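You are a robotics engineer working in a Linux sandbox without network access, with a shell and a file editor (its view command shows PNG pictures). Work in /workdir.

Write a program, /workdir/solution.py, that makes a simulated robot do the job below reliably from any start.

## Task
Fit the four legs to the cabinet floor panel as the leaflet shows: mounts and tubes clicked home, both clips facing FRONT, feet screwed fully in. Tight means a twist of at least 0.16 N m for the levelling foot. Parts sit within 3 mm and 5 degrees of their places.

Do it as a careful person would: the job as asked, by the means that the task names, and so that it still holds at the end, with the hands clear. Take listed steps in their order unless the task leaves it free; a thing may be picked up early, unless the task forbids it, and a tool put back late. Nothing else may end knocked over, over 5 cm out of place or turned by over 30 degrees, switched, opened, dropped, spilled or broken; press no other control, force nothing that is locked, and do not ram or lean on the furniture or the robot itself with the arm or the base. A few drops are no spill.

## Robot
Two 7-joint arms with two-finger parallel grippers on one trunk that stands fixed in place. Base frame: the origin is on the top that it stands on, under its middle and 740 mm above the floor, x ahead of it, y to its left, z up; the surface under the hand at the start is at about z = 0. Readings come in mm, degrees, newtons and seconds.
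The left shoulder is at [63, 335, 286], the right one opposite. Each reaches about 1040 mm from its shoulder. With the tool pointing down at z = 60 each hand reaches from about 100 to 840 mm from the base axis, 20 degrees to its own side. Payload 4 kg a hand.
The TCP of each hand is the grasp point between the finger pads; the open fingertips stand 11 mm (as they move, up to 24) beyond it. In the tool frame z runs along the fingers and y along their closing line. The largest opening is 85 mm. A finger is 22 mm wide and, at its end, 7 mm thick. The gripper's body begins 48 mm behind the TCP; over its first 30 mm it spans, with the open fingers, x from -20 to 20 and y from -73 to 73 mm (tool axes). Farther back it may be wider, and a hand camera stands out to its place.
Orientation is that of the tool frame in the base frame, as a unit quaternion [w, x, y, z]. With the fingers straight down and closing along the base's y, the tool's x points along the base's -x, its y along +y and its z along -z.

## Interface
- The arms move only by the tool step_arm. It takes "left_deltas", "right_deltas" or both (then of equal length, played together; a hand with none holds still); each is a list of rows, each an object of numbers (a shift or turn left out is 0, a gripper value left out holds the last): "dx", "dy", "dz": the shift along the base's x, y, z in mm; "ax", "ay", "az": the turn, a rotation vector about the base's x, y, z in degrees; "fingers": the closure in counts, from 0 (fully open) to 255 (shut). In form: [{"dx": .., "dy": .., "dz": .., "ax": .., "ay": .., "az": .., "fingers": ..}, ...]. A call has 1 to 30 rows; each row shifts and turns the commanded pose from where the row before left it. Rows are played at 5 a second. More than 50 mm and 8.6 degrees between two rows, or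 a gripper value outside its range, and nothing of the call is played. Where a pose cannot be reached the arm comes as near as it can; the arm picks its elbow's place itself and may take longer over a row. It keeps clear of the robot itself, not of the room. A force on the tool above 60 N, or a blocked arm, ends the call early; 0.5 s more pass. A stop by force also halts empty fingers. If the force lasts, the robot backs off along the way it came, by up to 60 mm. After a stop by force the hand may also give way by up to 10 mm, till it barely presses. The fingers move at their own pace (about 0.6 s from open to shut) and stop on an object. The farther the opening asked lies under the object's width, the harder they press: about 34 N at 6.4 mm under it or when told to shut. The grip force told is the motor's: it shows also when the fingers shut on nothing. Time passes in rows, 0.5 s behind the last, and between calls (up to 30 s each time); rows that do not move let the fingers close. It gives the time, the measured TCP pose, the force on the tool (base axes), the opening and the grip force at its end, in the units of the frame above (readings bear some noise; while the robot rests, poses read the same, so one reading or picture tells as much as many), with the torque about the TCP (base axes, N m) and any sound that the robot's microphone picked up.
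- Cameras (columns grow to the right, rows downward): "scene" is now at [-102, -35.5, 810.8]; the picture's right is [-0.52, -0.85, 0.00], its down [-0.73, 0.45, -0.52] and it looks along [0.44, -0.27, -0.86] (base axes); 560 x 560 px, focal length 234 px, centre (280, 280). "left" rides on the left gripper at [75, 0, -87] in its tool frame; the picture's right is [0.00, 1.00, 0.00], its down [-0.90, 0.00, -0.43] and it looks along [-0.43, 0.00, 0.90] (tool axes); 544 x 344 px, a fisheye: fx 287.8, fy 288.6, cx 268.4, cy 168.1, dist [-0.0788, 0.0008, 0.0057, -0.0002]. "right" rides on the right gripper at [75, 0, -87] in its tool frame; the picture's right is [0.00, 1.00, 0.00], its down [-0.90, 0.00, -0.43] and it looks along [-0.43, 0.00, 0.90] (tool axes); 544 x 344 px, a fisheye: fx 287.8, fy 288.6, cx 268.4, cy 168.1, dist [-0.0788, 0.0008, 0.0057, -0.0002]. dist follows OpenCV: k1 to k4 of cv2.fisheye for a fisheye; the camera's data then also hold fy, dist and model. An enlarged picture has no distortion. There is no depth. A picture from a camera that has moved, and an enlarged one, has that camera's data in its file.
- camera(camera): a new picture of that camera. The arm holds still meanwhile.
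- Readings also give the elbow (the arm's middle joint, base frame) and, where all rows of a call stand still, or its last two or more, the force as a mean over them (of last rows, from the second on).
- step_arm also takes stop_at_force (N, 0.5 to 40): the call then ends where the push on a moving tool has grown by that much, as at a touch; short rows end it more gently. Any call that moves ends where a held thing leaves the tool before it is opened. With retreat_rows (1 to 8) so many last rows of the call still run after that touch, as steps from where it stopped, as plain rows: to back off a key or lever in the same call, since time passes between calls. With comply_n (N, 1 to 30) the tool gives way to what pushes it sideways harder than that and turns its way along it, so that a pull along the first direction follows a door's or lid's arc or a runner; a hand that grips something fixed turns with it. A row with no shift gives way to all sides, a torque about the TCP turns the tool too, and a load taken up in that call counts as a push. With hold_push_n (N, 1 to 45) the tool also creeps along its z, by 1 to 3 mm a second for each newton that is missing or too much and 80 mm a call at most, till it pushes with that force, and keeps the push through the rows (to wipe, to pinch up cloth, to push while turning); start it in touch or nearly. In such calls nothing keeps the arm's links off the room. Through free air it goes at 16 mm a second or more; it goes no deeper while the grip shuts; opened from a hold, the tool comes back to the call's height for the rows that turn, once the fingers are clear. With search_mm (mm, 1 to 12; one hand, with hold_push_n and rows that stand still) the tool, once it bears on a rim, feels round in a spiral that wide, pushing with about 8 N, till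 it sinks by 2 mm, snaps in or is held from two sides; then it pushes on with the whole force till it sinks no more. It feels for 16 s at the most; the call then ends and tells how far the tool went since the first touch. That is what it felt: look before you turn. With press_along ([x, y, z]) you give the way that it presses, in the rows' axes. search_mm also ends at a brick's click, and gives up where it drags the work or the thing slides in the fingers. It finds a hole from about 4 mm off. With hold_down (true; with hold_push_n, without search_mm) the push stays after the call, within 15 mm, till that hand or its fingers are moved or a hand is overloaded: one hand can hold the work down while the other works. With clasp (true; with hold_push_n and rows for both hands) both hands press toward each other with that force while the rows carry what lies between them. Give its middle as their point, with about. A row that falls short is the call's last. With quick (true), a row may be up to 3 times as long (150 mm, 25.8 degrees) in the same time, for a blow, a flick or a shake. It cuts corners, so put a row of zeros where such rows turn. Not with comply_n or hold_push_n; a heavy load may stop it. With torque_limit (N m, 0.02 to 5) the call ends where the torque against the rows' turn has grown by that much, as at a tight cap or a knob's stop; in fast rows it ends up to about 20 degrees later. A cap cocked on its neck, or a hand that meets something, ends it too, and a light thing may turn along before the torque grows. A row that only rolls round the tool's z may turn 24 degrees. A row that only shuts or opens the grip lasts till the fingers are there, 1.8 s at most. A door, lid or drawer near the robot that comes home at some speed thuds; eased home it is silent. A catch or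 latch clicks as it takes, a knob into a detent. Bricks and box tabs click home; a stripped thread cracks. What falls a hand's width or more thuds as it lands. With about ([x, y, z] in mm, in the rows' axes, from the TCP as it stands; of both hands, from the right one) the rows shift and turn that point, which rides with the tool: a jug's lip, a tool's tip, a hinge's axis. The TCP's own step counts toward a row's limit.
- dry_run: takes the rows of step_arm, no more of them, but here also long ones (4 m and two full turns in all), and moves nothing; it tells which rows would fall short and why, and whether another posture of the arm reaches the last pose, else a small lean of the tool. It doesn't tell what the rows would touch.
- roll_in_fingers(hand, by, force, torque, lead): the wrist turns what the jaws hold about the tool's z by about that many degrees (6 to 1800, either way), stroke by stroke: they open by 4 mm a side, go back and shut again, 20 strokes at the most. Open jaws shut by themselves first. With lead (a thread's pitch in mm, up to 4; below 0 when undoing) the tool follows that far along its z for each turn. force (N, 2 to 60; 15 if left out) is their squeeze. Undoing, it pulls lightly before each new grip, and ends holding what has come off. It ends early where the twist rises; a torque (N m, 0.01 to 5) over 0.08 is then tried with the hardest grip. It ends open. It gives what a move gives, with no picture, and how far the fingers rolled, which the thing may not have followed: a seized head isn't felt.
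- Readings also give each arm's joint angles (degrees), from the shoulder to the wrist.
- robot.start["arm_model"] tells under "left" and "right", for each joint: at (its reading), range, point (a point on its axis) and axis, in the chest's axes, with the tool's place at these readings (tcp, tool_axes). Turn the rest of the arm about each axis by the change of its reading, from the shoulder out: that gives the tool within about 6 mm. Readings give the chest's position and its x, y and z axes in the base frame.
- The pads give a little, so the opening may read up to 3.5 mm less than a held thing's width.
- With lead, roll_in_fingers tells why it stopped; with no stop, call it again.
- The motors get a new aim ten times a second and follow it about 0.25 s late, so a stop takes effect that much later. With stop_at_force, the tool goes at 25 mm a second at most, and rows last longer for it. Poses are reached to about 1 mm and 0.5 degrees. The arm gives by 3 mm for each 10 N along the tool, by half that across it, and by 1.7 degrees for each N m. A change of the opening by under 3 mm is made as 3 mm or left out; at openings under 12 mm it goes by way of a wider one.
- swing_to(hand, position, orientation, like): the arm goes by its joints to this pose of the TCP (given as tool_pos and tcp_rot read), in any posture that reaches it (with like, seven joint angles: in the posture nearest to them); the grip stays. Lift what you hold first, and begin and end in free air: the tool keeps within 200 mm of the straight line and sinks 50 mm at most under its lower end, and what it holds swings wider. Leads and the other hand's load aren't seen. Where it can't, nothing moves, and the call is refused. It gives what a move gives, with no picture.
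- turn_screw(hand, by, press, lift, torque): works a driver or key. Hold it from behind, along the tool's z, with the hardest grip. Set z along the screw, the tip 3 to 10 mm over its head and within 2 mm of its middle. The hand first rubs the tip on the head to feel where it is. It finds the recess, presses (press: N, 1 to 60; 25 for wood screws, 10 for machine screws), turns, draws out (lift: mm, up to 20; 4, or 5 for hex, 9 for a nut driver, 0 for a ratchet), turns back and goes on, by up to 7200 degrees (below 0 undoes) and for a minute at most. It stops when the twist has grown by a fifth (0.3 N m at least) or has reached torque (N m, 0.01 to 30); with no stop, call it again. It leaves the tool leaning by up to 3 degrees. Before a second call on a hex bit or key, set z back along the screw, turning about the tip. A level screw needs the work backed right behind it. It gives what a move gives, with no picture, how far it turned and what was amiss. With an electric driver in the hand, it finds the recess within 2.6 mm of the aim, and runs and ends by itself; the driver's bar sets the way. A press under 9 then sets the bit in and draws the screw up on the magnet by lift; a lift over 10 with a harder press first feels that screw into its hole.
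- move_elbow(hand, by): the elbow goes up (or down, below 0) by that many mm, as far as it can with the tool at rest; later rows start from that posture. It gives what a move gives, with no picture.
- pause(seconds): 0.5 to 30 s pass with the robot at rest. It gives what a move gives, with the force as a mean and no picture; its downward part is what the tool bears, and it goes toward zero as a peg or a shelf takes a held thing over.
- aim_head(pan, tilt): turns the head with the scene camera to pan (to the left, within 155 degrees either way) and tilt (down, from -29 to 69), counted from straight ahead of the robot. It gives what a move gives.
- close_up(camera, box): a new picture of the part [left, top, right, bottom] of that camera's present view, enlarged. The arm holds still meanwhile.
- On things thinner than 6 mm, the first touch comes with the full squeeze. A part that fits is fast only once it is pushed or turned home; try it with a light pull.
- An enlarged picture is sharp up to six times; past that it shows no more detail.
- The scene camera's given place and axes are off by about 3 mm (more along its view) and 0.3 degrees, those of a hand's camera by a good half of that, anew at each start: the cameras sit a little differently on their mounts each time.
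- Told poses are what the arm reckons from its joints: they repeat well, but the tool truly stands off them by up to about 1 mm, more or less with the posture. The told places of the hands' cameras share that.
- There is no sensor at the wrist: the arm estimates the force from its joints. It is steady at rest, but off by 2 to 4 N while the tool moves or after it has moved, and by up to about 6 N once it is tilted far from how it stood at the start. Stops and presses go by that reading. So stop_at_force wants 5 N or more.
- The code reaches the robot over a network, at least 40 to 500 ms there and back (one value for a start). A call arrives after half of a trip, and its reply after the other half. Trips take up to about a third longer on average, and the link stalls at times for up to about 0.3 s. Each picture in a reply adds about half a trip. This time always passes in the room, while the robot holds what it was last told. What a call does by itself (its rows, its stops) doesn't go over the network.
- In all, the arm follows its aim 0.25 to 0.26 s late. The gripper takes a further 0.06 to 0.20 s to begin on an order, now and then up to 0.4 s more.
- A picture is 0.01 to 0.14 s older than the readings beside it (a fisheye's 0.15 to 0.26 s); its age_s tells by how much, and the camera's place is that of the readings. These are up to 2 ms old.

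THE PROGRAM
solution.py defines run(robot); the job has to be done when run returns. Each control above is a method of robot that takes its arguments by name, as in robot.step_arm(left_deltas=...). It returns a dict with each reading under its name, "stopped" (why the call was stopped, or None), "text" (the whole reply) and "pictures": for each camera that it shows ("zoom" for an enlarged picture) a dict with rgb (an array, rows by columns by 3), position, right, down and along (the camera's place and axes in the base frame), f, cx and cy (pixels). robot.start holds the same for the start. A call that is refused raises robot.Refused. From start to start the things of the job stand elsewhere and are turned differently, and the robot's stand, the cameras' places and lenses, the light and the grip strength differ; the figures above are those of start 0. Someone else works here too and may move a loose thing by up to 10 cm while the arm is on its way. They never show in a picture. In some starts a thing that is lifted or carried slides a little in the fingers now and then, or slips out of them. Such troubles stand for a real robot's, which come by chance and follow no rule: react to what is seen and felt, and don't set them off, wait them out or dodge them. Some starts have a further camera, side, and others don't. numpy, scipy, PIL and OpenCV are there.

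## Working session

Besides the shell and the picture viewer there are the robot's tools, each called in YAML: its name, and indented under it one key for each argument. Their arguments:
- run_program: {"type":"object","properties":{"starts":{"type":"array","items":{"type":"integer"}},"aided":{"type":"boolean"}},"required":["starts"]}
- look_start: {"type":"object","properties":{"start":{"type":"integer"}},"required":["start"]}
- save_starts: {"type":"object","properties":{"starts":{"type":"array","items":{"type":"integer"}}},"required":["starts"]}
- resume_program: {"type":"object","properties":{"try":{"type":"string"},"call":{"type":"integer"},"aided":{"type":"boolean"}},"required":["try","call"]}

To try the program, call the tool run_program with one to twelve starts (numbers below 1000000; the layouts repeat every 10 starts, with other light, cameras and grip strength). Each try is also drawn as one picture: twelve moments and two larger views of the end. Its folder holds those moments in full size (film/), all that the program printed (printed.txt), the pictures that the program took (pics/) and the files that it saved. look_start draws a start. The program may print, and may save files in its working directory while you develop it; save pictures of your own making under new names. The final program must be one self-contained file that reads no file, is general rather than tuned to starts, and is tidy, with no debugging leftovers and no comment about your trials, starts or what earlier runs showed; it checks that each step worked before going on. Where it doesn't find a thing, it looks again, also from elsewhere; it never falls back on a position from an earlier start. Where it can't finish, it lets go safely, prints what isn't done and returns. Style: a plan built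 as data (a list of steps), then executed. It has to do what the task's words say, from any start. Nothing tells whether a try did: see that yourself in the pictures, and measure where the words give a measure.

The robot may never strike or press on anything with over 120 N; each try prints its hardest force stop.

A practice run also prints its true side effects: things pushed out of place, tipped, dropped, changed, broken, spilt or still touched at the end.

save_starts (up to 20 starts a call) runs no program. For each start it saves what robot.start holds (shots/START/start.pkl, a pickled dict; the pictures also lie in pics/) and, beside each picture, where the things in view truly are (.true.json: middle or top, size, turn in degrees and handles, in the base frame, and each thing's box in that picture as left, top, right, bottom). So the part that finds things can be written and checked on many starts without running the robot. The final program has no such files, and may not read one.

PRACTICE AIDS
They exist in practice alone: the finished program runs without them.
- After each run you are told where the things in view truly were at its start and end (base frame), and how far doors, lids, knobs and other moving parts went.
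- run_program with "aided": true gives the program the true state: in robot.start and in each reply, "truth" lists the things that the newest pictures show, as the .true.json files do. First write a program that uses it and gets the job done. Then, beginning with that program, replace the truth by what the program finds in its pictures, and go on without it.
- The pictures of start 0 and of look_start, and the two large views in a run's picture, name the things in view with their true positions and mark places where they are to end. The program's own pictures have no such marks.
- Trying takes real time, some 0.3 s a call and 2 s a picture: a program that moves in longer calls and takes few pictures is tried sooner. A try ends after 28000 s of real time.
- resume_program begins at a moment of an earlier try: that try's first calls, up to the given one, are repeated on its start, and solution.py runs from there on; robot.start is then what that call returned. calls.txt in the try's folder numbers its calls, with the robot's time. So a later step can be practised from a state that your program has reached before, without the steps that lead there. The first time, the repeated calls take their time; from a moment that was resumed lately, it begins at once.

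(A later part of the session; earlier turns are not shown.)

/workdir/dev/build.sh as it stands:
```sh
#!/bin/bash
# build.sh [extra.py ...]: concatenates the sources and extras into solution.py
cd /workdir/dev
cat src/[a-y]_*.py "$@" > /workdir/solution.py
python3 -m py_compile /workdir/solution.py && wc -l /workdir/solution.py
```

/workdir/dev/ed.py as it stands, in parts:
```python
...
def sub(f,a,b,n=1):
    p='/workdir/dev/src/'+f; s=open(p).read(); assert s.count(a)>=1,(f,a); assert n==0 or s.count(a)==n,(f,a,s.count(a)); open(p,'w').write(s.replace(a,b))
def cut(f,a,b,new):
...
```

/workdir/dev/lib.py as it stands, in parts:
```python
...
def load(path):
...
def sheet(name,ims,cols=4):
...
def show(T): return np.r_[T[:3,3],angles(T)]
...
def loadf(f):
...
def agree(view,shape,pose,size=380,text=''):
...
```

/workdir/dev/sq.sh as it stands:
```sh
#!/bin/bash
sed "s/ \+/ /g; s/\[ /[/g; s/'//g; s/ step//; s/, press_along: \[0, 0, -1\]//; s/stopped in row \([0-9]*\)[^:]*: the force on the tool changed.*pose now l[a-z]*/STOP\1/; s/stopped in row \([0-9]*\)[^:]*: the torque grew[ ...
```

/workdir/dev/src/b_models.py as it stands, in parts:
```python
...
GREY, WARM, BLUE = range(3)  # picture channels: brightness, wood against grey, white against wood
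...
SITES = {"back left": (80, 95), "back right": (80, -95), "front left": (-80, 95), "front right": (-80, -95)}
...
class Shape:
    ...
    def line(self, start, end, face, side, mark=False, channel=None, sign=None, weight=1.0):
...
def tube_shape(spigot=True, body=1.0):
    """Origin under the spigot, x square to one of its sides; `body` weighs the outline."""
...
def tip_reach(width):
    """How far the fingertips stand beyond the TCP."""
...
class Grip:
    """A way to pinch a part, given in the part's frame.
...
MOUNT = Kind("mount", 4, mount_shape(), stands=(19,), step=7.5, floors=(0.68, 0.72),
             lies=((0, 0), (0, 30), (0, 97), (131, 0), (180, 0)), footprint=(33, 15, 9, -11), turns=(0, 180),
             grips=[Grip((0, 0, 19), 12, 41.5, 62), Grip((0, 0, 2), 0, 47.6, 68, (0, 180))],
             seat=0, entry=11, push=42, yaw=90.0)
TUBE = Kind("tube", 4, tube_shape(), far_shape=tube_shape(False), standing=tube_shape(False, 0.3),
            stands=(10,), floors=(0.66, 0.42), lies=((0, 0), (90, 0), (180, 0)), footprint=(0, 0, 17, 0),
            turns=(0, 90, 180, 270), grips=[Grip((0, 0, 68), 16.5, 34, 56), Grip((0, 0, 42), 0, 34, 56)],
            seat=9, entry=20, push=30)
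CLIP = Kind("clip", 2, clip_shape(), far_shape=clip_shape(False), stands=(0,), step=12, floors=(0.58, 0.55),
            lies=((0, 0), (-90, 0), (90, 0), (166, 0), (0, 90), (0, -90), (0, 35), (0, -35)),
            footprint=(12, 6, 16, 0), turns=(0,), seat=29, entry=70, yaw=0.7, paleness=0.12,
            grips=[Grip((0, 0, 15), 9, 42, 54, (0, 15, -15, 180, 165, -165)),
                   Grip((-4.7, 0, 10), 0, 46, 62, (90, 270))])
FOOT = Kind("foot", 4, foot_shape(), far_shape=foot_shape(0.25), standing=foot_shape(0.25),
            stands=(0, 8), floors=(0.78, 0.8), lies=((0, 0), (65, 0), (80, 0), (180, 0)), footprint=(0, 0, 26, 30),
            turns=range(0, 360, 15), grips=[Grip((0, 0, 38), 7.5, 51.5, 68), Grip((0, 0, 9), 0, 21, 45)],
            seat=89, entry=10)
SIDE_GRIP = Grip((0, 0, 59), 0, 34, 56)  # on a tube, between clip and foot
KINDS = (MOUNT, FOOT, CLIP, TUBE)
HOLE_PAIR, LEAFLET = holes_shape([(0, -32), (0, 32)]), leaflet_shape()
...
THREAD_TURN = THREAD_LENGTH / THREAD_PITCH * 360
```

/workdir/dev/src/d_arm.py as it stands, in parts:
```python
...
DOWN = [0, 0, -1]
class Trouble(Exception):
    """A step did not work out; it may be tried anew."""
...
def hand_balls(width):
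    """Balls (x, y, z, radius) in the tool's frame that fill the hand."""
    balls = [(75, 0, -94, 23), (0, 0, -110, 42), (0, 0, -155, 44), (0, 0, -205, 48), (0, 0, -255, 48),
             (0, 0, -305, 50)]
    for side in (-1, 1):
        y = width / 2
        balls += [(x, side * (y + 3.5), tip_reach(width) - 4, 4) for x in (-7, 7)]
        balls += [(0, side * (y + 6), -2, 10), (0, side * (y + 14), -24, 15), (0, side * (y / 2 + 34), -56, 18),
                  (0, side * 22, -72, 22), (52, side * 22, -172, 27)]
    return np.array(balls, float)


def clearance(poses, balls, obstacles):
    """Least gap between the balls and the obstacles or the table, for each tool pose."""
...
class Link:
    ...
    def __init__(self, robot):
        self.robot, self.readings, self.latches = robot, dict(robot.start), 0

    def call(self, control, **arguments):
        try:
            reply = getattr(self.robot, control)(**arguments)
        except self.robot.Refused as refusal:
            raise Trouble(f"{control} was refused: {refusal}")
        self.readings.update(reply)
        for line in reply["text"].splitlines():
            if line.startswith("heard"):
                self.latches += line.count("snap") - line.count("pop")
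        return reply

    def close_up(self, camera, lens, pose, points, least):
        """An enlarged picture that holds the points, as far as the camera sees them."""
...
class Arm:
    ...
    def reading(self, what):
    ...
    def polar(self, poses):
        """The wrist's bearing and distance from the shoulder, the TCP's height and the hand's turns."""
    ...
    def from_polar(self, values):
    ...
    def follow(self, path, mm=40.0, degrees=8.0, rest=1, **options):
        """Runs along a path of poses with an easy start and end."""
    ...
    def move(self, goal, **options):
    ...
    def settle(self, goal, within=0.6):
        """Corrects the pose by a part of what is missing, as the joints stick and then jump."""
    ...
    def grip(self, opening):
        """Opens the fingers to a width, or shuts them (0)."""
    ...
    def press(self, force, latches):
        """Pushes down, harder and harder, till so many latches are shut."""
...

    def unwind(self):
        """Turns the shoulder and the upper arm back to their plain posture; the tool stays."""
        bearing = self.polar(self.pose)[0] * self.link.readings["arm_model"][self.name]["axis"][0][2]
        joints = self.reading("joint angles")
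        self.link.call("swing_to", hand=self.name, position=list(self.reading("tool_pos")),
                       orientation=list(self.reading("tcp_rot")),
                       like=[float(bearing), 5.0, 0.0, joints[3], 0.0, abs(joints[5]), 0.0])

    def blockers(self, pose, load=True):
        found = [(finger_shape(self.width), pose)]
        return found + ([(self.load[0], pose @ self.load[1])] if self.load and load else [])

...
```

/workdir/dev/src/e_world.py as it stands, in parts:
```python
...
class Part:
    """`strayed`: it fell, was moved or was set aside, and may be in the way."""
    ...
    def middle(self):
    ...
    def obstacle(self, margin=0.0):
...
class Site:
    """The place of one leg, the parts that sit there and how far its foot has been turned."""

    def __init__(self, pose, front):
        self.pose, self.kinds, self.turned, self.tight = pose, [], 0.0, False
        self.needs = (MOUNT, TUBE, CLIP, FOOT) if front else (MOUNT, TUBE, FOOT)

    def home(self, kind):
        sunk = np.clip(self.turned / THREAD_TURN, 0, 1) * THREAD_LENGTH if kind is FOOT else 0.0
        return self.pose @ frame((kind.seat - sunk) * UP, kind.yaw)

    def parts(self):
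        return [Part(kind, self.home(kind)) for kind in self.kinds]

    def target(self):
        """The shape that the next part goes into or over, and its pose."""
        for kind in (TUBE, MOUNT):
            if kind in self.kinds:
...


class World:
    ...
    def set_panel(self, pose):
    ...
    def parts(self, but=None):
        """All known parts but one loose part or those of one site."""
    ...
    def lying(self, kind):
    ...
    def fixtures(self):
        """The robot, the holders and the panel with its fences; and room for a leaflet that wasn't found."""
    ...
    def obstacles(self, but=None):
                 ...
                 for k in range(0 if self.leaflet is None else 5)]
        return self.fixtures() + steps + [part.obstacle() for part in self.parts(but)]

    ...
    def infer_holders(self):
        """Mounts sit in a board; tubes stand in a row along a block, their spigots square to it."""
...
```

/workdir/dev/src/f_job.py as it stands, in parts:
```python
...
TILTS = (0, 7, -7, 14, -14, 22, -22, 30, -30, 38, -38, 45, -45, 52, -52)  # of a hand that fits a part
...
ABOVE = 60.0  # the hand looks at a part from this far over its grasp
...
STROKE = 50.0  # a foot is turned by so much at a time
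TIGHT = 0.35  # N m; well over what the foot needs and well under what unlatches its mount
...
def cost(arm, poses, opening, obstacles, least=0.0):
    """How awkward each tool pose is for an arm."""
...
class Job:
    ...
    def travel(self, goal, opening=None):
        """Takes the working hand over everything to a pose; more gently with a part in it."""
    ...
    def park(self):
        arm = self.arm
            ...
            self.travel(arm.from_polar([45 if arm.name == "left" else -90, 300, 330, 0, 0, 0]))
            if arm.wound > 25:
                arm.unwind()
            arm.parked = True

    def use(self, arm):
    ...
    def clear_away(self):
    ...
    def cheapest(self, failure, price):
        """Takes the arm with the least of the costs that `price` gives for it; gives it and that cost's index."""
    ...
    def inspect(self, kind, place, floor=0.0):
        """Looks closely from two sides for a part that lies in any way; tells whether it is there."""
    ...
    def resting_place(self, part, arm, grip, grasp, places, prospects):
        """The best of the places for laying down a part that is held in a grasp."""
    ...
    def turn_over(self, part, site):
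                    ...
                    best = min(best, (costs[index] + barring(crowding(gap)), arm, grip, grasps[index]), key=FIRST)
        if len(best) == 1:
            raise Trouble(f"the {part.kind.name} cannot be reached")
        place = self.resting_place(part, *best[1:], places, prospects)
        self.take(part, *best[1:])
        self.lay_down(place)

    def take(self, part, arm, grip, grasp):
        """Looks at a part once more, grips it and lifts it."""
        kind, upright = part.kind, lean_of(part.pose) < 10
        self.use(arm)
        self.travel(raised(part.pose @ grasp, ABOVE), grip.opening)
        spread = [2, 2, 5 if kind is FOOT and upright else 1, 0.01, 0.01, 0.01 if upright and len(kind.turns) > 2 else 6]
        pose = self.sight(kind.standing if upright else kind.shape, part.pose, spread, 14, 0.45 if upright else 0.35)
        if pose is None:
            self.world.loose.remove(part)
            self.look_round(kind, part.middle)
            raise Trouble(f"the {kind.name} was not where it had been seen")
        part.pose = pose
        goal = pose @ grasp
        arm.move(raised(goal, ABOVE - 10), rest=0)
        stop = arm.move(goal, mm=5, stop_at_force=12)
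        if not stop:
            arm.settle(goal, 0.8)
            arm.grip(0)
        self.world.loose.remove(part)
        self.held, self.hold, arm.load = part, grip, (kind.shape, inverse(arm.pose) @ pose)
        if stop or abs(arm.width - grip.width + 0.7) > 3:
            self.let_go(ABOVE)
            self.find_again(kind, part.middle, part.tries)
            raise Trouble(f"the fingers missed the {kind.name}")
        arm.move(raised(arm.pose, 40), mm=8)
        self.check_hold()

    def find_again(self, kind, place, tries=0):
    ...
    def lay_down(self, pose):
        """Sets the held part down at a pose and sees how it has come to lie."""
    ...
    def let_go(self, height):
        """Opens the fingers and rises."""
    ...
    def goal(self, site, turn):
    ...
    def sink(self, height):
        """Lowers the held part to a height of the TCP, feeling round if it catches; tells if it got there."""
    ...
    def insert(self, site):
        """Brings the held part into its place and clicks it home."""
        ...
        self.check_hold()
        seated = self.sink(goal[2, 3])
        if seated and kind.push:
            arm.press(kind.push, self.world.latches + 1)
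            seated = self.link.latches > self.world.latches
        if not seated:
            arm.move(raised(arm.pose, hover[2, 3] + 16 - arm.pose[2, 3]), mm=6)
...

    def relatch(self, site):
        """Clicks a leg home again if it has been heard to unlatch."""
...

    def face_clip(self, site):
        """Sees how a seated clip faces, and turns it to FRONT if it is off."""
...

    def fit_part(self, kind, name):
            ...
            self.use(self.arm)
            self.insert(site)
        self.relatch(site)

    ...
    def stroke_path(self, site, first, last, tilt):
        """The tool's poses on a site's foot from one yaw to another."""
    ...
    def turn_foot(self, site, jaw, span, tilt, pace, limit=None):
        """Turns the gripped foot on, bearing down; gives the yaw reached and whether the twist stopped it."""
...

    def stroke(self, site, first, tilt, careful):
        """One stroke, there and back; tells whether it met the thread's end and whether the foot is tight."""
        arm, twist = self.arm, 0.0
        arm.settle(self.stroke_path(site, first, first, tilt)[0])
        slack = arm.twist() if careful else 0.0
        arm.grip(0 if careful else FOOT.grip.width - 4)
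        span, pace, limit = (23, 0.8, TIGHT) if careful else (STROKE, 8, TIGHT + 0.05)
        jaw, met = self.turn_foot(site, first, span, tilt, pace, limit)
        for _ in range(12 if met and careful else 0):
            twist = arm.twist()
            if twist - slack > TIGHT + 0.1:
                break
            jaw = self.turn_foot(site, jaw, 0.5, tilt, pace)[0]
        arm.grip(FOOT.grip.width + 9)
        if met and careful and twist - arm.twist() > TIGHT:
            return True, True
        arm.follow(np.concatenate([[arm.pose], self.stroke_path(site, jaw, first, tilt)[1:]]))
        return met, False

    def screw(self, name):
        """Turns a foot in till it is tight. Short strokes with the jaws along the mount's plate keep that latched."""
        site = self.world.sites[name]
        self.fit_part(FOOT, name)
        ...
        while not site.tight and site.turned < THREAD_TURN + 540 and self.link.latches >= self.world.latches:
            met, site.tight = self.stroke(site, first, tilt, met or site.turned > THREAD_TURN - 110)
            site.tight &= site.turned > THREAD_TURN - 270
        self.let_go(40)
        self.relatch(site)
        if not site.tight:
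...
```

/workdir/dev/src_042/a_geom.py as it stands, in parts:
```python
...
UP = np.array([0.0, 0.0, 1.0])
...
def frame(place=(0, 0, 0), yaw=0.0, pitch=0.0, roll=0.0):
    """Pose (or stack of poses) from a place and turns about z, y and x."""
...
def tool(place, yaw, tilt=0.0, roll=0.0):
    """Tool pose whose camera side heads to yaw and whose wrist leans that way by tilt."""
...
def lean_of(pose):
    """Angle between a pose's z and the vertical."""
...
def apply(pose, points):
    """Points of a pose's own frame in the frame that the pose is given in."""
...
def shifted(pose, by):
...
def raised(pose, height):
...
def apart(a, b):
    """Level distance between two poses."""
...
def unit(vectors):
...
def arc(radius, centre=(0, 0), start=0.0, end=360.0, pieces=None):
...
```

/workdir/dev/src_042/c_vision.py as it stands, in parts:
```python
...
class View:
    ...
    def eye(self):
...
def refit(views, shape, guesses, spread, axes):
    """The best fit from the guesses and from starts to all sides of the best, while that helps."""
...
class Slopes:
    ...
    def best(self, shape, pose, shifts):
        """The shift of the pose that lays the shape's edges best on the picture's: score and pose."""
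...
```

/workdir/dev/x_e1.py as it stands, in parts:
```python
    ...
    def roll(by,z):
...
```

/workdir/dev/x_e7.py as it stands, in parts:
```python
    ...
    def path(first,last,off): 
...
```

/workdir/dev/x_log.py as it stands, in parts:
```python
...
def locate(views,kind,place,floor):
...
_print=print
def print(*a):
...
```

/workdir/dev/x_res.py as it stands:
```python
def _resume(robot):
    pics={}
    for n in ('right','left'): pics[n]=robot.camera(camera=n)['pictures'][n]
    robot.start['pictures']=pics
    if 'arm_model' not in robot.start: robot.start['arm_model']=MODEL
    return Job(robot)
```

```bash
cd /workdir/dev; cp -r src src_044; cat ed.py; cat > /tmp/e1.py <<'E'
import sys; sys.path.insert(0,'/workdir/dev')
from ed import *
sub('d_arm','''                  (0, side * 22, -72, 22), (52, side * 22, -172, 27)]''','''                  (0, side * 60, -80, 12), (0, side * 22, -72, 22), (52, side * 22, -172, 27)]''')
sub('d_arm','''        self.robot, self.readings, self.latches = robot, dict(robot.start), 0
''','''        self.robot, self.readings, self.latches = robot, dict(robot.start), 0
        self.culprits = None  # where the hands were at the last pop
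''')
sub('d_arm','''                self.latches += line.count("snap") - line.count("pop")
''','''                self.latches += line.count("snap") - line.count("pop")
                if "pop" in line:
                    self.culprits = frame([reply["left_tool_pos"], reply["right_tool_pos"]])
''')
cut('d_arm','    def unwind(self):','    def blockers(self','''    def swing(self, pose):
        """Goes to a pose by the joints, into the arm's plain posture."""
        bearing, _, _, _, tilt, _ = self.polar(pose) * [self.link.readings["arm_model"][self.name]["axis"][0][2], 1, 1, 1, 1, 1]
        self.link.call("swing_to", hand=self.name, position=pose[:3, 3].tolist(),
                       orientation=np.roll(Rotation.from_matrix(pose[:3, :3]).as_quat(), 1).tolist(),
                       like=[float(bearing), 0.0, 0.0, 103.0, 0.0, 77.0 + float(tilt), 0.0])

    def unwind(self):
        """Turns the parked arm back to its plain posture; a wrist that has flipped must stretch out for that."""
        pose = self.pose
        if self.reading("joint angles")[5] < 0:
            self.swing(self.from_polar(self.polar(pose) + [0, 0, 0.6 * self.hand, 0, -66, 0]))
        self.swing(pose)

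''')
sub('e_world','''        return self.fixtures() + steps + [part.obstacle() for part in self.parts(but)]''',
'''        return self.fixtures() + steps + [part.obstacle(0 if part in self.loose else 4) for part in self.parts(but)]''')
sub('f_job','''            if arm.wound > 25:
                arm.unwind()
''','''            if arm.wound > 25:
                with suppress(Trouble):
                    arm.unwind()
''')
sub('f_job','''        spread = [2, 2, 5 if kind is FOOT and upright else 1, 0.01, 0.01, 0.01 if upright and len(kind.turns) > 2 else 6]
''','''        alike = kind is TUBE and upright or kind is FOOT and abs(part.pose[2, 2]) > 0.98
        spread = [2, 2, 5 if kind is FOOT and upright else 1, 0.01, 0.01, 0.01 if alike else 6]
''')
sub('f_job','''        if len(best) == 1:
            raise Trouble(f"the {part.kind.name} cannot be reached")
        place = self.resting_place(part, *best[1:], places, prospects)
        self.take(part, *best[1:])
        self.lay_down(place)
''','''        if len(best) == 1:
            self.drag(part)
        else:
            place = self.resting_place(part, *best[1:], places, prospects)
            self.take(part, *best[1:])
            self.lay_down(place)

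    def touch(self, name, spot, opening, obstacles, shift=(0, 0, 0)):
        """Sets the fingertips down on a thing, such that they can go on by a shift; tells whether they met it."""
        yaws, tilts = (values.ravel() for values in np.meshgrid(np.arange(0, 360, 15), TILTS))
        poses = tool(spot, yaws, tilts) @ frame(np.outer(np.sign(tilts), (-10, 0, 0)) - tip_reach(opening) * UP)
        ways = frame(np.linspace(5 * UP, 5 * UP + shift, 5)) @ poses[:, None]
        arm, index = self.cheapest(f"the {name} cannot be reached", lambda arm: (
            cost(arm, ways, opening, obstacles).max(1) + abs(tilts) / 4))
        self.travel(raised(poses[index], 20), opening)
        return bool(arm.move(raised(poses[index], -10), mm=2, stop_at_force=6))

    def drag(self, part):
        """Slides a part that the fingers cannot get round to where it lies freer, with their tips on its top."""
        corners, obstacles = apply(part.pose, part.kind.shape.corners), self.world.obstacles(part)
        walls = [wall[:6] + [900, 0] for wall in obstacles if wall[6] > corners[:, 2].min() + 5]
        core = (corners + part.middle) / 2 @ np.eye(3, 4) * [1, 1, 0, 0] + [0, 0, 45, 0]
        shifts = apply(frame(yaw=np.arange(0, 360, 7.5)), np.outer(np.arange(0, 200, 10), (1, 0, 0)))
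        gaps = clearance(frame(shifts), core, walls)
        free = np.minimum.accumulate(gaps, 1) >= 0.6 * gaps[0, 0]
        merits = gaps - 1000 * ~free - apart(frame(part.middle + shifts), self.world.panel) / 10
        shift, top = shifts.reshape(-1, 3)[merits.argmax()], np.r_[part.middle[:2], corners[:, 2].max()]
        if self.touch(part.kind.name, top, 0, obstacles, shift):
            self.arm.move(shifted(self.arm.pose, shift), mm=5, hold_push_n=8, press_along=DOWN)
        self.arm.move(raised(self.arm.pose, ABOVE), mm=10)
        self.world.loose.remove(part)
        self.find_again(part.kind, part.middle + shift, part.tries)
''')
sub('f_job','''        seated = self.sink(goal[2, 3])
        if seated and kind.push:
            arm.press(kind.push, self.world.latches + 1)
            seated = self.link.latches > self.world.latches
''','''        latches = self.link.latches
        seated = self.sink(goal[2, 3])
        if seated and kind.push:
            arm.press(kind.push, self.world.latches + 1)
            seated = self.link.latches > latches
''')
cut('f_job','    def relatch(self','    def face_clip','''    def relatch(self):
        """If a latch has been heard to open, presses the legs home again, the likeliest first."""
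        link, world = self.link, self.world
        for site in sorted(world.sites.values(), key=lambda site: apart(site.pose, link.culprits).min()):
            if site.kinds and link.latches < world.latches:
                top = max(part.pose[2, 3] + part.kind.top for part in site.parts())
                met = self.touch("leg", np.r_[site.pose[:2, 3], top], 24, world.obstacles(site))
                if met:
                    self.arm.press(MOUNT.push, world.latches)
                self.arm.move(raised(self.arm.pose, 40), mm=8)
                if not met:
                    raise Trouble("a leg has come off")
        link.latches = world.latches  # what gives no click under the whole force is home

''')
sub('d_arm','''        self.culprits = None  # where''','''        self.culprits = frame()  # where''')
sub('f_job','''            self.insert(site)
        self.relatch(site)''','''            self.insert(site)
        self.relatch()''')
sub('f_job','''        self.let_go(40)
        self.relatch(site)''','''        self.let_go(40)
        self.relatch()''')
sub('b_models','''SIDE_GRIP = Grip((0, 0, 59), 0, 34, 56)  # on a tube, between clip and foot
''','')
cut('f_job','    def stroke(self','    def screw(self','''    def stroke(self, site, first, tilt, careful):
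        """One stroke, there and back; tells whether the twist stopped it, and counts it if the foot was tight."""
        arm, twist = self.arm, None
        arm.settle(self.stroke_path(site, first, first, tilt)[0])
        slack = arm.twist() if careful else 0.0
        arm.grip(0 if careful else FOOT.grip.width - 4)
        span, pace, limit = (23, 0.8, TIGHT) if careful else (STROKE, 8, TIGHT + 0.05)
        jaw, met = self.turn_foot(site, first, span, tilt, pace, limit)
        firm = False
        for _ in range(12 if met and careful else 0):
            twist = arm.twist()
            firm = twist - slack > TIGHT + 0.08
            if firm:
                break
            jaw = self.turn_foot(site, jaw, 0.5, tilt, pace)[0]
        arm.grip(FOOT.grip.width + 9)
        site.proofs += firm and twist - arm.twist() > TIGHT and site.turned > THREAD_TURN - 270
        if not site.tight:
            arm.follow(np.concatenate([[arm.pose], self.stroke_path(site, jaw, first, tilt)[1:]]))
        return met

''')
sub('f_job','''        arm, twist = self.arm, None
''','''        arm, twist, firm = self.arm, 0.0, False
''')
sub('f_job','''        firm = False
        for _ in range(12''','''        for _ in range(12''')
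sub('f_job','''            met, site.tight = self.stroke(site, first, tilt, met or site.turned > THREAD_TURN - 110)
            site.tight &= site.turned > THREAD_TURN - 270
''','''            met = self.stroke(site, first, tilt, met or site.turned > THREAD_TURN - 110)
''')
sub('e_world','''    """The place of one leg, the parts that sit there and how far its foot has been turned."""''','''    """The place of one leg, the parts that sit there, how far its foot has been turned and how often it felt tight."""''')
sub('e_world','''        self.pose, self.kinds, self.turned, self.tight = pose, [], 0.0, False
        self.needs = (MOUNT, TUBE, CLIP, FOOT) if front else (MOUNT, TUBE, FOOT)
''','''        self.pose, self.kinds, self.turned, self.proofs = pose, [], 0.0, 0
        self.needs = (MOUNT, TUBE, CLIP, FOOT) if front else (MOUNT, TUBE, FOOT)

    @property
    def tight(self):
        return self.proofs >= 2
''')
E
python3 /tmp/e1.py; python3 - <<'E'
import pickle,numpy as np
d=pickle.load(open('/workdir/shots/0/start.pkl','rb'))
print(d['arm_model']['left']['axis'][0],d['arm_model']['right']['axis'][0],d['arm_model']['left']['range'])
E
grep -n "PLAN\|=====" /workdir/runs/044_start20/log.txt | tail -18 | head -8;  sed -n 1,40p /workdir/runs/044_start20/log.txt | grep -v "#" | cut -c1-300; grep "set_panel\|^ *[0-9.]* m(" /workdir/runs/044_start2[34]/log.txt | cut -c1-300
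```

```text
import re
def sub(f,a,b,n=1):
    p='/workdir/dev/src/'+f; s=open(p).read(); assert s.count(a)>=1,(f,a); assert n==0 or s.count(a)==n,(f,a,s.count(a)); open(p,'w').write(s.replace(a,b))
def cut(f,a,b,new):
    p='/workdir/dev/src/'+f; s=open(p).read(); i=s.index(a); j=s.index(b,i) if b else len(s); open(p,'w').write(s[:i]+new+s[j:])
[0.0, 0.0, -1.0] [0.0, 0.0, 1.0] [[-175.0, 175.0], [-126.0, 126.0], [-175.0, 175.0], [2.0, 145.0], [-175.0, 175.0], [-117.0, 117.0], [-175.0, 175.0]]
171: 308.2 ===== click the back left tube home call 153
175: 308.2 ===== click the back left tube home call 153
197: 361.0 ===== click the back right tube home call 173
218: 394.4 ===== click the front left tube home call 192
238: 427.1 ===== click the front right tube home call 210
242: 427.1 ===== click the front right tube home call 210
246: 427.1 ===== click the front right tube home call 210
250: 427.1 ===== click the front right tube home call 210
   0.0 ===== find the panel and the parts call 0
  15.0 take_in m4 f2 c1 t2 
  15.0 take_in m4 f2 c2 t2 
  15.0 take_in m4 f2 c2 t2 
  26.1 take_in m4 f3 c2 t2 
  28.6 take_in m4 f3 c2 t2 
  32.1 take_in m4 f4 c2 t4 
  32.1 m(194,-99,18) m(264,19,18) m(297,-52,18) m(161,-27,18) f(18,-577,0) f(564,-625,0) c(450,-91,0) t(355,-572,9) t(435,-573,9) c(540,-50,0) f(109,-488,0) f(276,-646,0) t(198,-564,9) t(278,-566,9)
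  32.1 ===== calibrate the left hand's camera call 14
  56.8 ===== calibrate the right hand's camera call 24
  83.2 ===== click the back left mount home call 35
  83.2 choose right [264.3  19.5  19.   24.4   0.    0. ] grasp [90. -0.  0.] cost 1.3 
  92.1 sight [265.5  24.2  19.4  24.5   0.    0. ] d [1.3 4.7 0.4 0.  0.  0.1] score 0.98 n 244
/workdir/runs/044_start23/log.txt:  33.5 m(254,19,18) m(144,-8,18) m(234,97,18) m(124,68,18) f(418,-566,0) c(476,75,0) c(366,20,0) t(273,-450,9) t(352,-447,9) t(432,-444,9) f(556,-537,7) f(98,-525,0) f(116,-430,0) t(198,-450,9)
/workdir/runs/044_start24/log.txt:  30.9 m(280,-51,18) m(286,-130,18) c(484,-90,0) c(385,-146,0) t(325,-622,9) t(406,-626,9) f(402,-701,8) f(87,-637,0) f(5,-606,8) t(166,-608,9) t(246,-612,9) f(16,-443,8) m(175,-134,18) m(169,-55,18)Traceback (most recent call last):
  File "/tmp/e1.py", line 3, in <module>
    sub('d_arm','''                  (0, side * 22, -72, 22), (52, side * 22, -172, 27)]''','''                  (0, side * 60, -80, 12), (0, side * 22, -72, 22), (52, side * 22, -172, 27)]''')
    ~~~^^^^^^^^^^^^^^^^^^^^^^^^^^^^^^^^^^^^^^^^^^^^^^^^^^^^^^^^^^^^^^^^^^^^^^^^^^^^^^^^^^^^^^^^^^^^^^^^^^^^^^^^^^^^^^^^^^^^^^^^^^^^^^^^^^^^^^^^^^^^^^^^^^^^^^^^^^^^^^^^^^^^^^^^^^^^^^^^^^^^^^^^^^
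  File "/workdir/dev/ed.py", line 3, in sub
    p='/workdir/dev/src/'+f; s=open(p).read(); assert s.count(a)>=1,(f,a); assert n==0 or s.count(a)==n,(f,a,s.count(a)); open(p,'w').write(s.replace(a,b))
                               ~~~~^^^
FileNotFoundError: [Errno 2] No such file or directory: '/workdir/dev/src/d_arm'
```

```bash
cd /workdir/dev; sed -i "s#p='/workdir/dev/src/'+f;#p='/workdir/dev/src/'+f.replace('.py','')+'.py';#" ed.py; python3 /tmp/e1.py && python3 - <<'E'
import sys; sys.path.insert(0,'/workdir/dev')
from ed import *
cut('d_arm','    def swing(self','    def unwind','''    def swing(self, pose):
        """Goes to a pose by the joints, into the arm's plain posture."""
        heading = self.polar(pose)[0] * self.link.readings["arm_model"][self.name]["axis"][0][2]
        self.link.call("swing_to", hand=self.name, position=pose[:3, 3].tolist(),
                       orientation=np.roll(Rotation.from_matrix(pose[:3, :3]).as_quat(), 1).tolist(),
                       like=[float(heading), 5.0, 0.0, self.reading("joint angles")[3], 0.0, 60.0, 0.0])

''')
E
cat > x_e8.py <<'E'

_CASE={}
def _setup(robot,kinds):
    job=_resume(robot)
    for a in job.arms: a.calibrated=True
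    return job
_run0=_run
def _run(robot):
    job=_resume(robot); w=job.world
    for a in job.arms: a.calibrated=True
    l,r=(np.array(robot.start[n+'_tool_pos']) for n in('left','right'))
    if abs(l[1]-542)<3 and robot.start['left_joint angles'][5]<0:
        job.arm=job.arms[1]; w.set_panel(frame((275,-380,19))); w.missing=lambda k:0
        job.arms[0].parked=True; job.arms[1].unwind(); job.travel(tool((275,-286,200),-30,0),60); return
    if np.linalg.norm(r-(290,-89,193))<5:
        w.set_panel(frame((326,-229,19))); w.leaflet=frame((508,-229,0)); w.missing=lambda k:0
        for n,k in zip(SITES,('mtf','mtf','mtcf','mtc')): w.sites[n].kinds=[dict(m=MOUNT,t=TUBE,c=CLIP,f=FOOT)[x] for x in k]
        for n in('back left','back right'): w.sites[n].turned=1085
        job.link.latches=w.latches-3; job.arms[1].parked=True
        job.relatch(); job.clear_away(); return
    w.set_panel(frame((326,-329,19))); w.leaflet=frame((508,-329,0))
    for s in w.sites.values(): s.kinds=[MOUNT]
    job.link.latches=w.latches
    w.loose=[Part(TUBE,frame(p)) for p in((355,-572,9),(435,-573,9),(198,-564,9),(278,-566,9))]+[Part(FOOT,frame(p)) for p in((18,-577,0),(564,-625,0),(109,-488,0),(276,-646,8))]
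    w.infer_holders(); del w.loose[3]; w.missing=lambda k:0; job.arms[1].parked=True
    job.inspect(TUBE,np.array([258.,-522,28]))
    for _ in range(5):
        try: job.fit_part(TUBE,'back left'); print('ok',len(w.loose),[p.strayed for p in w.lying(TUBE)]); break
        except Trouble as e: _print(e)
E
./build.sh x_model.py x_res.py x_log.py x_e8.py; sed -n 160,176p /workdir/runs/044_start20/log.txt | ./sq.sh 150; grep "^ *[0-9.]* sight \[.* 19\. " /workdir/runs/044_start20/log.txt | head -4 | cut -c1-100
```

```text
2028 /workdir/solution.py
 302.8 #150 r 23 [260.1 -520.9 190.3 -120.2 -14.8 -0. ] F [-0.7 -0.7 1.2] T [0.22, -0.11, -0.06] w 85.3 0 J -25 5 1 127 19 49 -105 tube(257,-525,17)-9
 308.2 #152 r 23 [285.8 -493.1 183.7 44.7 -0. 0. ] F [-0.4 0.1 2.7] T [-0.1, 0.14, -0.12] w 85.3 0 J -52 7 -18 125 2 47 77 tube(257,-525,17)-92/90
 308.2 locate tube [258.5 -521.7 28. ] -> [271.6 -525.6 18.2] lean 93 s 0.59 5s tube(257,-525,17)-92/90
 308.2 ===== click the back left tube home call 153
 308.2 choose right [211.8 -522. 21.4 93.4 65.7 97.6] grasp [165. 22. 0.] cost 120.4 
 308.2 TURN_OVER 
 308.2 turn_over TROUBLE the tube cannot be reached 
 308.2 ===== click the back left tube home call 153
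 308.2 choose right [211.8 -522. 21.4 93.4 65.7 97.6] grasp [165. 22. 0.] cost 120.4 
 308.2 TURN_OVER 
 308.2 turn_over TROUBLE the tube cannot be reached 
 308.2 ===== click the back left tube home call 153
 308.2 choose right [211.8 -522. 21.4 93.4 65.7 97.6] grasp [165. 22. 0.] cost 120.4 
 308.2 TURN_OVER 
 308.2 turn_over TROUBLE the tube cannot be reached 
 308.2 ===== click the back left tube home call 153
 308.2 choose right [435.6 -573.5 10. -2.3 0. 0. ] grasp [45. -0. 0.] cost 0.0 
 165.7 sight [162.7 -23.4  19.   24.5  -0.    0. ] d [ 1.5  4.1 -0.   0.  -0.   0.1] score 0.96 n 24
 232.1 sight [ 194.   -95.5   19.  -156.     0.    -0.1] d [-0.1  0.  -0.2 -0.  -0.  -0.3] score 0.9
```

```bash
cd /workdir/dev; cat > t51.py <<'E'
from lib import *
vs,d=loadf('/workdir/runs/044_start20/l153.pkl')
pose,sc=d['fit']; print(show(pose),sc,[ (t['name'],t['centre'],t['yaw'],t['tilt']) for t in d['truth'] if 'tube' in t['name']])
fl=pose@frame((0,0,89.3),0,180)
p2,s2,_=refit(vs,TUBE.shape,[fl@frame(yaw=a) for a in range(0,90,10)],[3,3,3,5,5,5],frame(Part(TUBE,fl).middle))
print(show(p2),s2)
sheet('m1',[agree(v,TUBE.shape,p) for p in(pose,p2) for v in vs])
E
export OMP_NUM_THREADS=1 OPENBLAS_NUM_THREADS=1; python3 t51.py; grep -n "def locate" -A48 src/c_vision.py
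```

```text
[ 211.8  -522.01   21.45   93.44   65.69   97.57] 0.5938078878538603 [('leg tube', [439.0, -572.0, 55.0], -91.0, 0), ('leg tube', [359.0, -570.0, 55.0], -91.0, 0), ('leg tube', [257.0, -525.0, 17.0], -92.0, 90), ('leg tube', [199.0, -567.0, 55.0], -91.0, 0)]
[ 301.93 -527.     17.5   -87.59  -64.     86.42] 0.5336006891176235
238:def locate(views, kind, place, floor):
239-    """The pose and the score of a part that lies in any way near a place, on a floor or a little higher."""
240-    shape, spread = kind.shape, [3, 3, 3, 8, 8, 8]
241-    grounds = [Ground(view, kind, place, 110) for view in views]
242-    shifts = np.vstack([grid(40, 2.5) + (floor + height) * UP for height in (0, 6, 12, 19, 25, 30, 37)])
243-
244-    def cover(pose, shifts=np.zeros((1, 3))):
245-        sums = np.mean([ground.overlaps(shape, pose, shifts) for ground in grounds], 0)
246-        sums /= 1 + np.sum(shifts[:, :2] ** 2, 1) / 40 ** 2
247-        return sums.max(), shifted(pose, shifts[sums.argmax()])
248-
249-    def ranked(poses):
250-        found = [cover(pose, shifts) for pose in frame(place * [1, 1, 0]) @ poses]
251-        return [pose for _, pose in sorted(found, key=FIRST, reverse=True)]
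252-
253-    def evidence(result):
254-        pose, score, count = result
255-        sunk = apply(pose, shape.corners)[:, 2].min() < floor - 4
256-        return 0.0 if sunk else (score - 0.2) * np.sqrt(count * max(cover(pose)[0] - 20, 0))
257-
258-    starts, leaning = [ranked(poses)[0] for poses in kind.tumbles()], ranked(kind.turnings())
259-    for _ in range(4):
260-        starts.append(next(pose for pose in leaning if all(kind.unlike(pose, other) > 25 for other in starts)))
261-    fits = [fit(views, shape, start, spread, 5.0, frame(apply(start, shape.middle))) for start in starts]
262-    fits = [refit(views, shape, [pose], spread, frame(apply(pose, shape.middle)))
263-            for pose, _, _ in sorted(fits, key=evidence)[-3:]]
264-    best = max(fits, key=evidence)
265-    return best[0], best[1] * (evidence(best) > 0)
266-
267-
268-def colour_maps(view):
269-    """Where a picture is dark or grey plastic, and where it is white and narrow."""
270-    red, _, blue = cv2.split(np.log(cv2.GaussianBlur(view.picture["rgb"].astype(np.float32), (0, 0), 0.8) + 10))
271-    warmth, grey = red - blue, view.channels[GREY]
272-    wooden = warmth > np.percentile(warmth[grey > np.percentile(grey, 30)], 55)
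273-    wood_warmth, wood_grey = np.median(warmth[wooden]), np.median(grey[wooden])
274-    pale = warmth < wood_warmth - 0.22
275-    plastic = (pale & (grey < wood_grey + 0.15)) | (grey < wood_grey - 0.7)
276-    width = int(12 * view.scale(view.eye * [1, 1, 0])) | 1
277-    ridge = cv2.morphologyEx(view.channels[BLUE], cv2.MORPH_TOPHAT, np.ones((width, width), np.uint8))
278-    return plastic, pale & (ridge > 0.25)
279-
280-
281-def share_on(view, mask, places, pattern):
282-    """For each place, the share of the pattern's points round it that lie on the mask."""
283-    at = view.project(places[:, None] + pattern).astype(np.float32)
284-    return np.concatenate([cv2.remap(mask.astype(np.float32), chunk, None, cv2.INTER_NEAREST).mean(1)
285-                           for chunk in np.array_split(at, len(at) // 30000 + 1)])
286-
```

View /workdir/pics/m1.png

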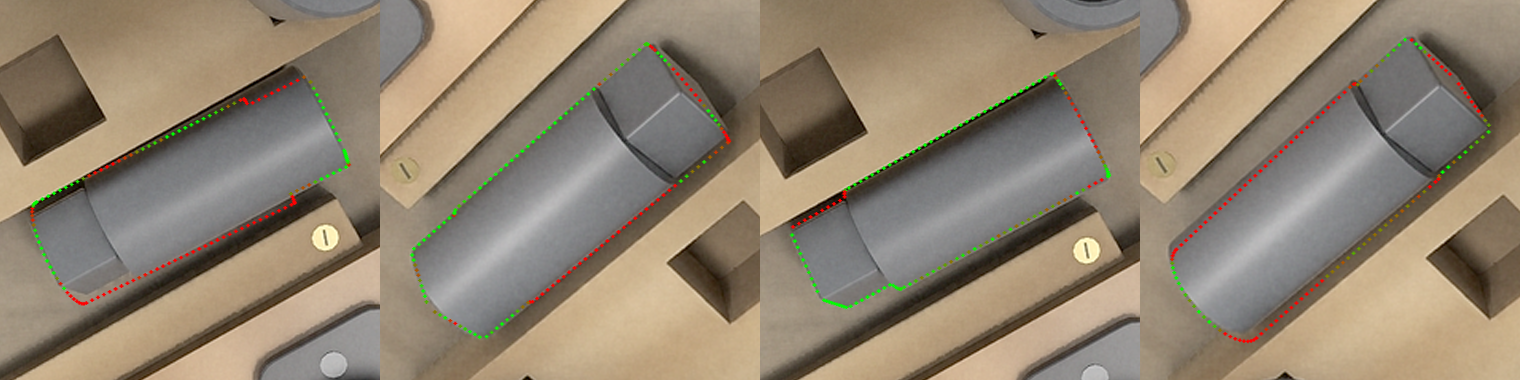

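```bash
cd /workdir/dev; cat > t52.py <<'E'
from lib import *
import copy
base=TUBE.shape
def variant(sign,w):
    s=tube_shape()
    ring=arc(16.9)
    for a,b in zip(ring[:-1],ring[1:]): s.line(np.r_[a,19.5],np.r_[b,19.5],np.r_[unit(a+b),0],-UP,True,GREY,sign,w)
    return s
V=[base,variant(0,2),variant(-1,2),variant(0,4)]
ims=[]
for f in sorted(glob.glob('/workdir/runs/04[1-4]*/l*.pkl')):
    if 'log' in os.path.basename(f): continue
    d=pickle.load(open(f,'rb'))
    if d['kind']!='tube' or d['fit'][1]<0.45 or not 50<lean_of(d['fit'][0])<130: continue
    vs,d=loadf(f); out=[]
    ref=d['fit'][0]
    for s in V:
        TUBE.shape=s
        p,sc=locate(vs,TUBE,d['place'],d['floor'])
        fl=p@frame((0,0,89.3),0,180)
        s2=refit(vs,s,[fl@frame(yaw=a) for a in range(0,90,15)],[3,3,3,5,5,5],frame(Part(TUBE,fl).middle))[1]
        out.append('%s %.2f/%.2f'%('=' if p[:3,2]@ref[:3,2]>0 else 'X',sc,s2))
        if s is V[1]: ims.append(agree(vs[1],s,p,250,f[14:35]))
    print(f[14:],out,flush=True)
sheet('m1',ims,6)
E
export OMP_NUM_THREADS=1 OPENBLAS_NUM_THREADS=1; timeout 570 python3 t52.py
```

```text
Traceback (most recent call last):
  File "/workdir/dev/t52.py", line 19, in <module>
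    p,sc=locate(vs,TUBE,d['place'],d['floor'])
                                   ~^^^^^^^^^
KeyError: 'floor'
```

resume_program:
  try: "runs/044_start23"
  call: 793
  aided: true

```text
start 23: the program ran to its end; ended at 1443 s after 42 calls; force stops 0; side effects: none; picture: runs/045_start23/film.png
truly, at the start (base frame, mm): toe kick clip middle [368.0, 25.0, 14.0], turned -92.0 degrees; toe kick clip middle [479.0, 79.0, 14.0], turned -83.0 degrees; leg mount middle [260.0, 24.0, 28.0], turned 14.0 degrees; leg tube middle [439.0, -442.0, 55.0], turned -88.0 degrees; levelling foot middle [118.0, -430.0, 22.0], turned 83.0 degrees; leg mount middle [240.0, 102.0, 28.0], turned 14.0 degrees; leg tube middle [359.0, -445.0, 55.0], turned -88.0 degrees; levelling foot middle [571.0, -541.0, 22.0], turned 175.0 degrees; leg mount middle [149.0, -4.0, 28.0], turned 14.0 degrees; leg tube middle [279.0, -448.0, 55.0], turned -88.0 degrees; levelling foot middle [99.0, -525.0, 22.0], turned 123.0 degrees; leg mount middle [129.0, 73.0, 28.0], turned 14.0 degrees; leg tube middle [199.0, -450.0, 55.0], turned -88.0 degrees; levelling foot middle [425.0, -565.0, 22.0], turned -26.0 degrees; drilled board middle [195.0, 49.0, 10.0], turned -76.0 degrees; cabinet floor panel middle [320.0, -230.0, 10.0], turned -90.0 degrees
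truly, at the end (base frame, mm): toe kick clip middle [243.0, -322.0, 62.0], turned -113.0 degrees; toe kick clip middle [242.0, -134.0, 62.0], turned -91.0 degrees; leg mount middle [247.0, -324.0, 28.0], turned -90.0 degrees; leg tube middle [407.0, -135.0, 73.0], turned -91.0 degrees; levelling foot middle [118.0, -430.0, 22.0], turned 83.0 degrees; leg mount middle [407.0, -324.0, 28.0], turned -90.0 degrees; leg tube middle [407.0, -324.0, 73.0], turned -92.0 degrees; levelling foot middle [407.0, -135.0, 118.0], turned -136.0 degrees; leg mount middle [407.0, -135.0, 28.0], turned -90.0 degrees; leg tube middle [247.0, -134.0, 73.0], turned 0.0 degrees; levelling foot middle [247.0, -134.0, 130.0], turned -123.0 degrees; leg mount middle [247.0, -134.0, 28.0], turned 90.0 degrees; leg tube middle [247.0, -324.0, 73.0], turned 0.0 degrees; levelling foot middle [407.0, -324.0, 118.0], turned 3.0 degrees; beaded slat middle [265.0, 336.0, 15.0], turned -91.0 degrees; beaded slat middle [335.0, 338.0, 15.0], turned -89.0 degrees
sim 1443 real 47 calls 40
```

resume_program:
  try: "runs/044_start24"
  call: 358
  aided: true

```text
start 24: the program ran to its end; ended at 841 s after 6 calls; force stops 0; side effects: none; picture: runs/046_start24/film.png
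truly, at the start (base frame, mm): toe kick clip middle [382.0, -143.0, 14.0], turned -96.0 degrees; toe kick clip middle [482.0, -86.0, 14.0], turned -99.0 degrees; leg mount middle [288.0, -129.0, 28.0], turned 4.0 degrees; leg tube middle [409.0, -622.0, 55.0], turned -93.0 degrees; levelling foot middle [404.0, -702.0, 30.0], turned -93.0 degrees; leg mount middle [282.0, -49.0, 28.0], turned 4.0 degrees; leg tube middle [329.0, -617.0, 55.0], turned -93.0 degrees; levelling foot middle [-1.0, -607.0, 22.0], turned 75.0 degrees; leg mount middle [174.0, -137.0, 28.0], turned 4.0 degrees; leg tube middle [249.0, -613.0, 55.0], turned -93.0 degrees; levelling foot middle [91.0, -638.0, 22.0], turned -178.0 degrees; leg mount middle [168.0, -57.0, 28.0], turned 4.0 degrees; leg tube middle [169.0, -608.0, 55.0], turned -93.0 degrees; levelling foot middle [18.0, -439.0, 22.0], turned -1.0 degrees; drilled block middle [287.0, -655.0, 15.0], turned -93.0 degrees; drilled board middle [228.0, -93.0, 10.0], turned -86.0 degrees
truly, at the end (base frame, mm): toe kick clip middle [191.0, -287.0, 62.0], turned -89.0 degrees; toe kick clip middle [272.0, -287.0, 33.0], turned -120.0 degrees; leg mount middle [196.0, -286.0, 28.0], turned 90.0 degrees; leg tube middle [356.0, -476.0, 73.0], turned -90.0 degrees; levelling foot middle [404.0, -702.0, 30.0], turned -93.0 degrees; leg mount middle [356.0, -476.0, 28.0], turned -90.0 degrees; leg tube middle [196.0, -286.0, 73.0], turned -89.0 degrees; levelling foot middle [-1.0, -607.0, 22.0], turned 75.0 degrees; leg mount middle [196.0, -476.0, 28.0], turned -90.0 degrees; leg tube middle [356.0, -286.0, 73.0], turned 0.0 degrees; levelling foot middle [91.0, -638.0, 22.0], turned -178.0 degrees; leg mount middle [356.0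, -286.0, 28.0], turned -90.0 degrees; leg tube middle [196.0, -476.0, 73.0], turned -1.0 degrees; levelling foot middle [18.0, -439.0, 22.0], turned -1.0 degrees; cabinet floor panel middle [271.0, -381.0, 10.0], turned -90.0 degrees; drilled board middle [228.0, -93.0, 10.0], turned -86.0 degrees
sim 841 real 7 calls 4
```

resume_program:
  try: "runs/044_start20"
  call: 153
  aided: true

```text
start 20: the program ran to its end; ended at 491 s after 62 calls; force stops 0; side effects: none; picture: runs/047_start20/film.png
truly, at the start (base frame, mm): toe kick clip middle [449.0, -89.0, 14.0], turned -73.0 degrees; toe kick clip middle [540.0, -42.0, 14.0], turned -130.0 degrees; leg mount middle [299.0, -49.0, 28.0], turned 25.0 degrees; leg tube middle [439.0, -572.0, 55.0], turned -91.0 degrees; levelling foot middle [570.0, -625.0, 22.0], turned -86.0 degrees; leg mount middle [266.0, 24.0, 28.0], turned 25.0 degrees; leg tube middle [359.0, -570.0, 55.0], turned -91.0 degrees; levelling foot middle [20.0, -577.0, 22.0], turned 55.0 degrees; leg mount middle [195.0, -96.0, 28.0], turned 25.0 degrees; leg tube middle [279.0, -569.0, 55.0], turned -91.0 degrees; levelling foot middle [277.0, -649.0, 30.0], turned -91.0 degrees; leg mount middle [162.0, -24.0, 28.0], turned 25.0 degrees; leg tube middle [199.0, -567.0, 55.0], turned -91.0 degrees; levelling foot middle [108.0, -489.0, 22.0], turned -23.0 degrees; drilled board middle [231.0, -36.0, 10.0], turned -65.0 degrees; drilled block middle [318.0, -609.0, 15.0], turned -91.0 degrees
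truly, at the end (base frame, mm): toe kick clip middle [449.0, -89.0, 14.0], turned -73.0 degrees; toe kick clip middle [540.0, -42.0, 14.0], turned -130.0 degrees; leg mount middle [406.0, -426.0, 28.0], turned -90.0 degrees; leg tube middle [439.0, -572.0, 55.0], turned -91.0 degrees; levelling foot middle [570.0, -625.0, 22.0], turned -86.0 degrees; leg mount middle [405.0, -236.0, 28.0], turned -90.0 degrees; leg tube middle [359.0, -570.0, 55.0], turned -91.0 degrees; levelling foot middle [20.0, -577.0, 22.0], turned 55.0 degrees; leg mount middle [246.0, -426.0, 28.0], turned 90.0 degrees; leg tube middle [335.0, -520.0, 17.0], turned -91.0 degrees; levelling foot middle [277.0, -649.0, 30.0], turned -91.0 degrees; leg mount middle [245.0, -236.0, 28.0], turned 90.0 degrees; leg tube middle [199.0, -567.0, 55.0], turned -91.0 degrees; levelling foot middle [108.0, -489.0, 22.0], turned -23.0 degrees; drilled block middle [318.0, -609.0, 15.0], turned -91.0 degrees; cabinet floor panel middle [320.0, -331.0, 10.0], turned -90.0 degrees
the tube had to be laid down another way
the tube had to be laid down another way
the tube had to be laid down another way
the tube had to be laid down another way
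the tube had to be laid down another way
sim 490 real 106 calls 60
```

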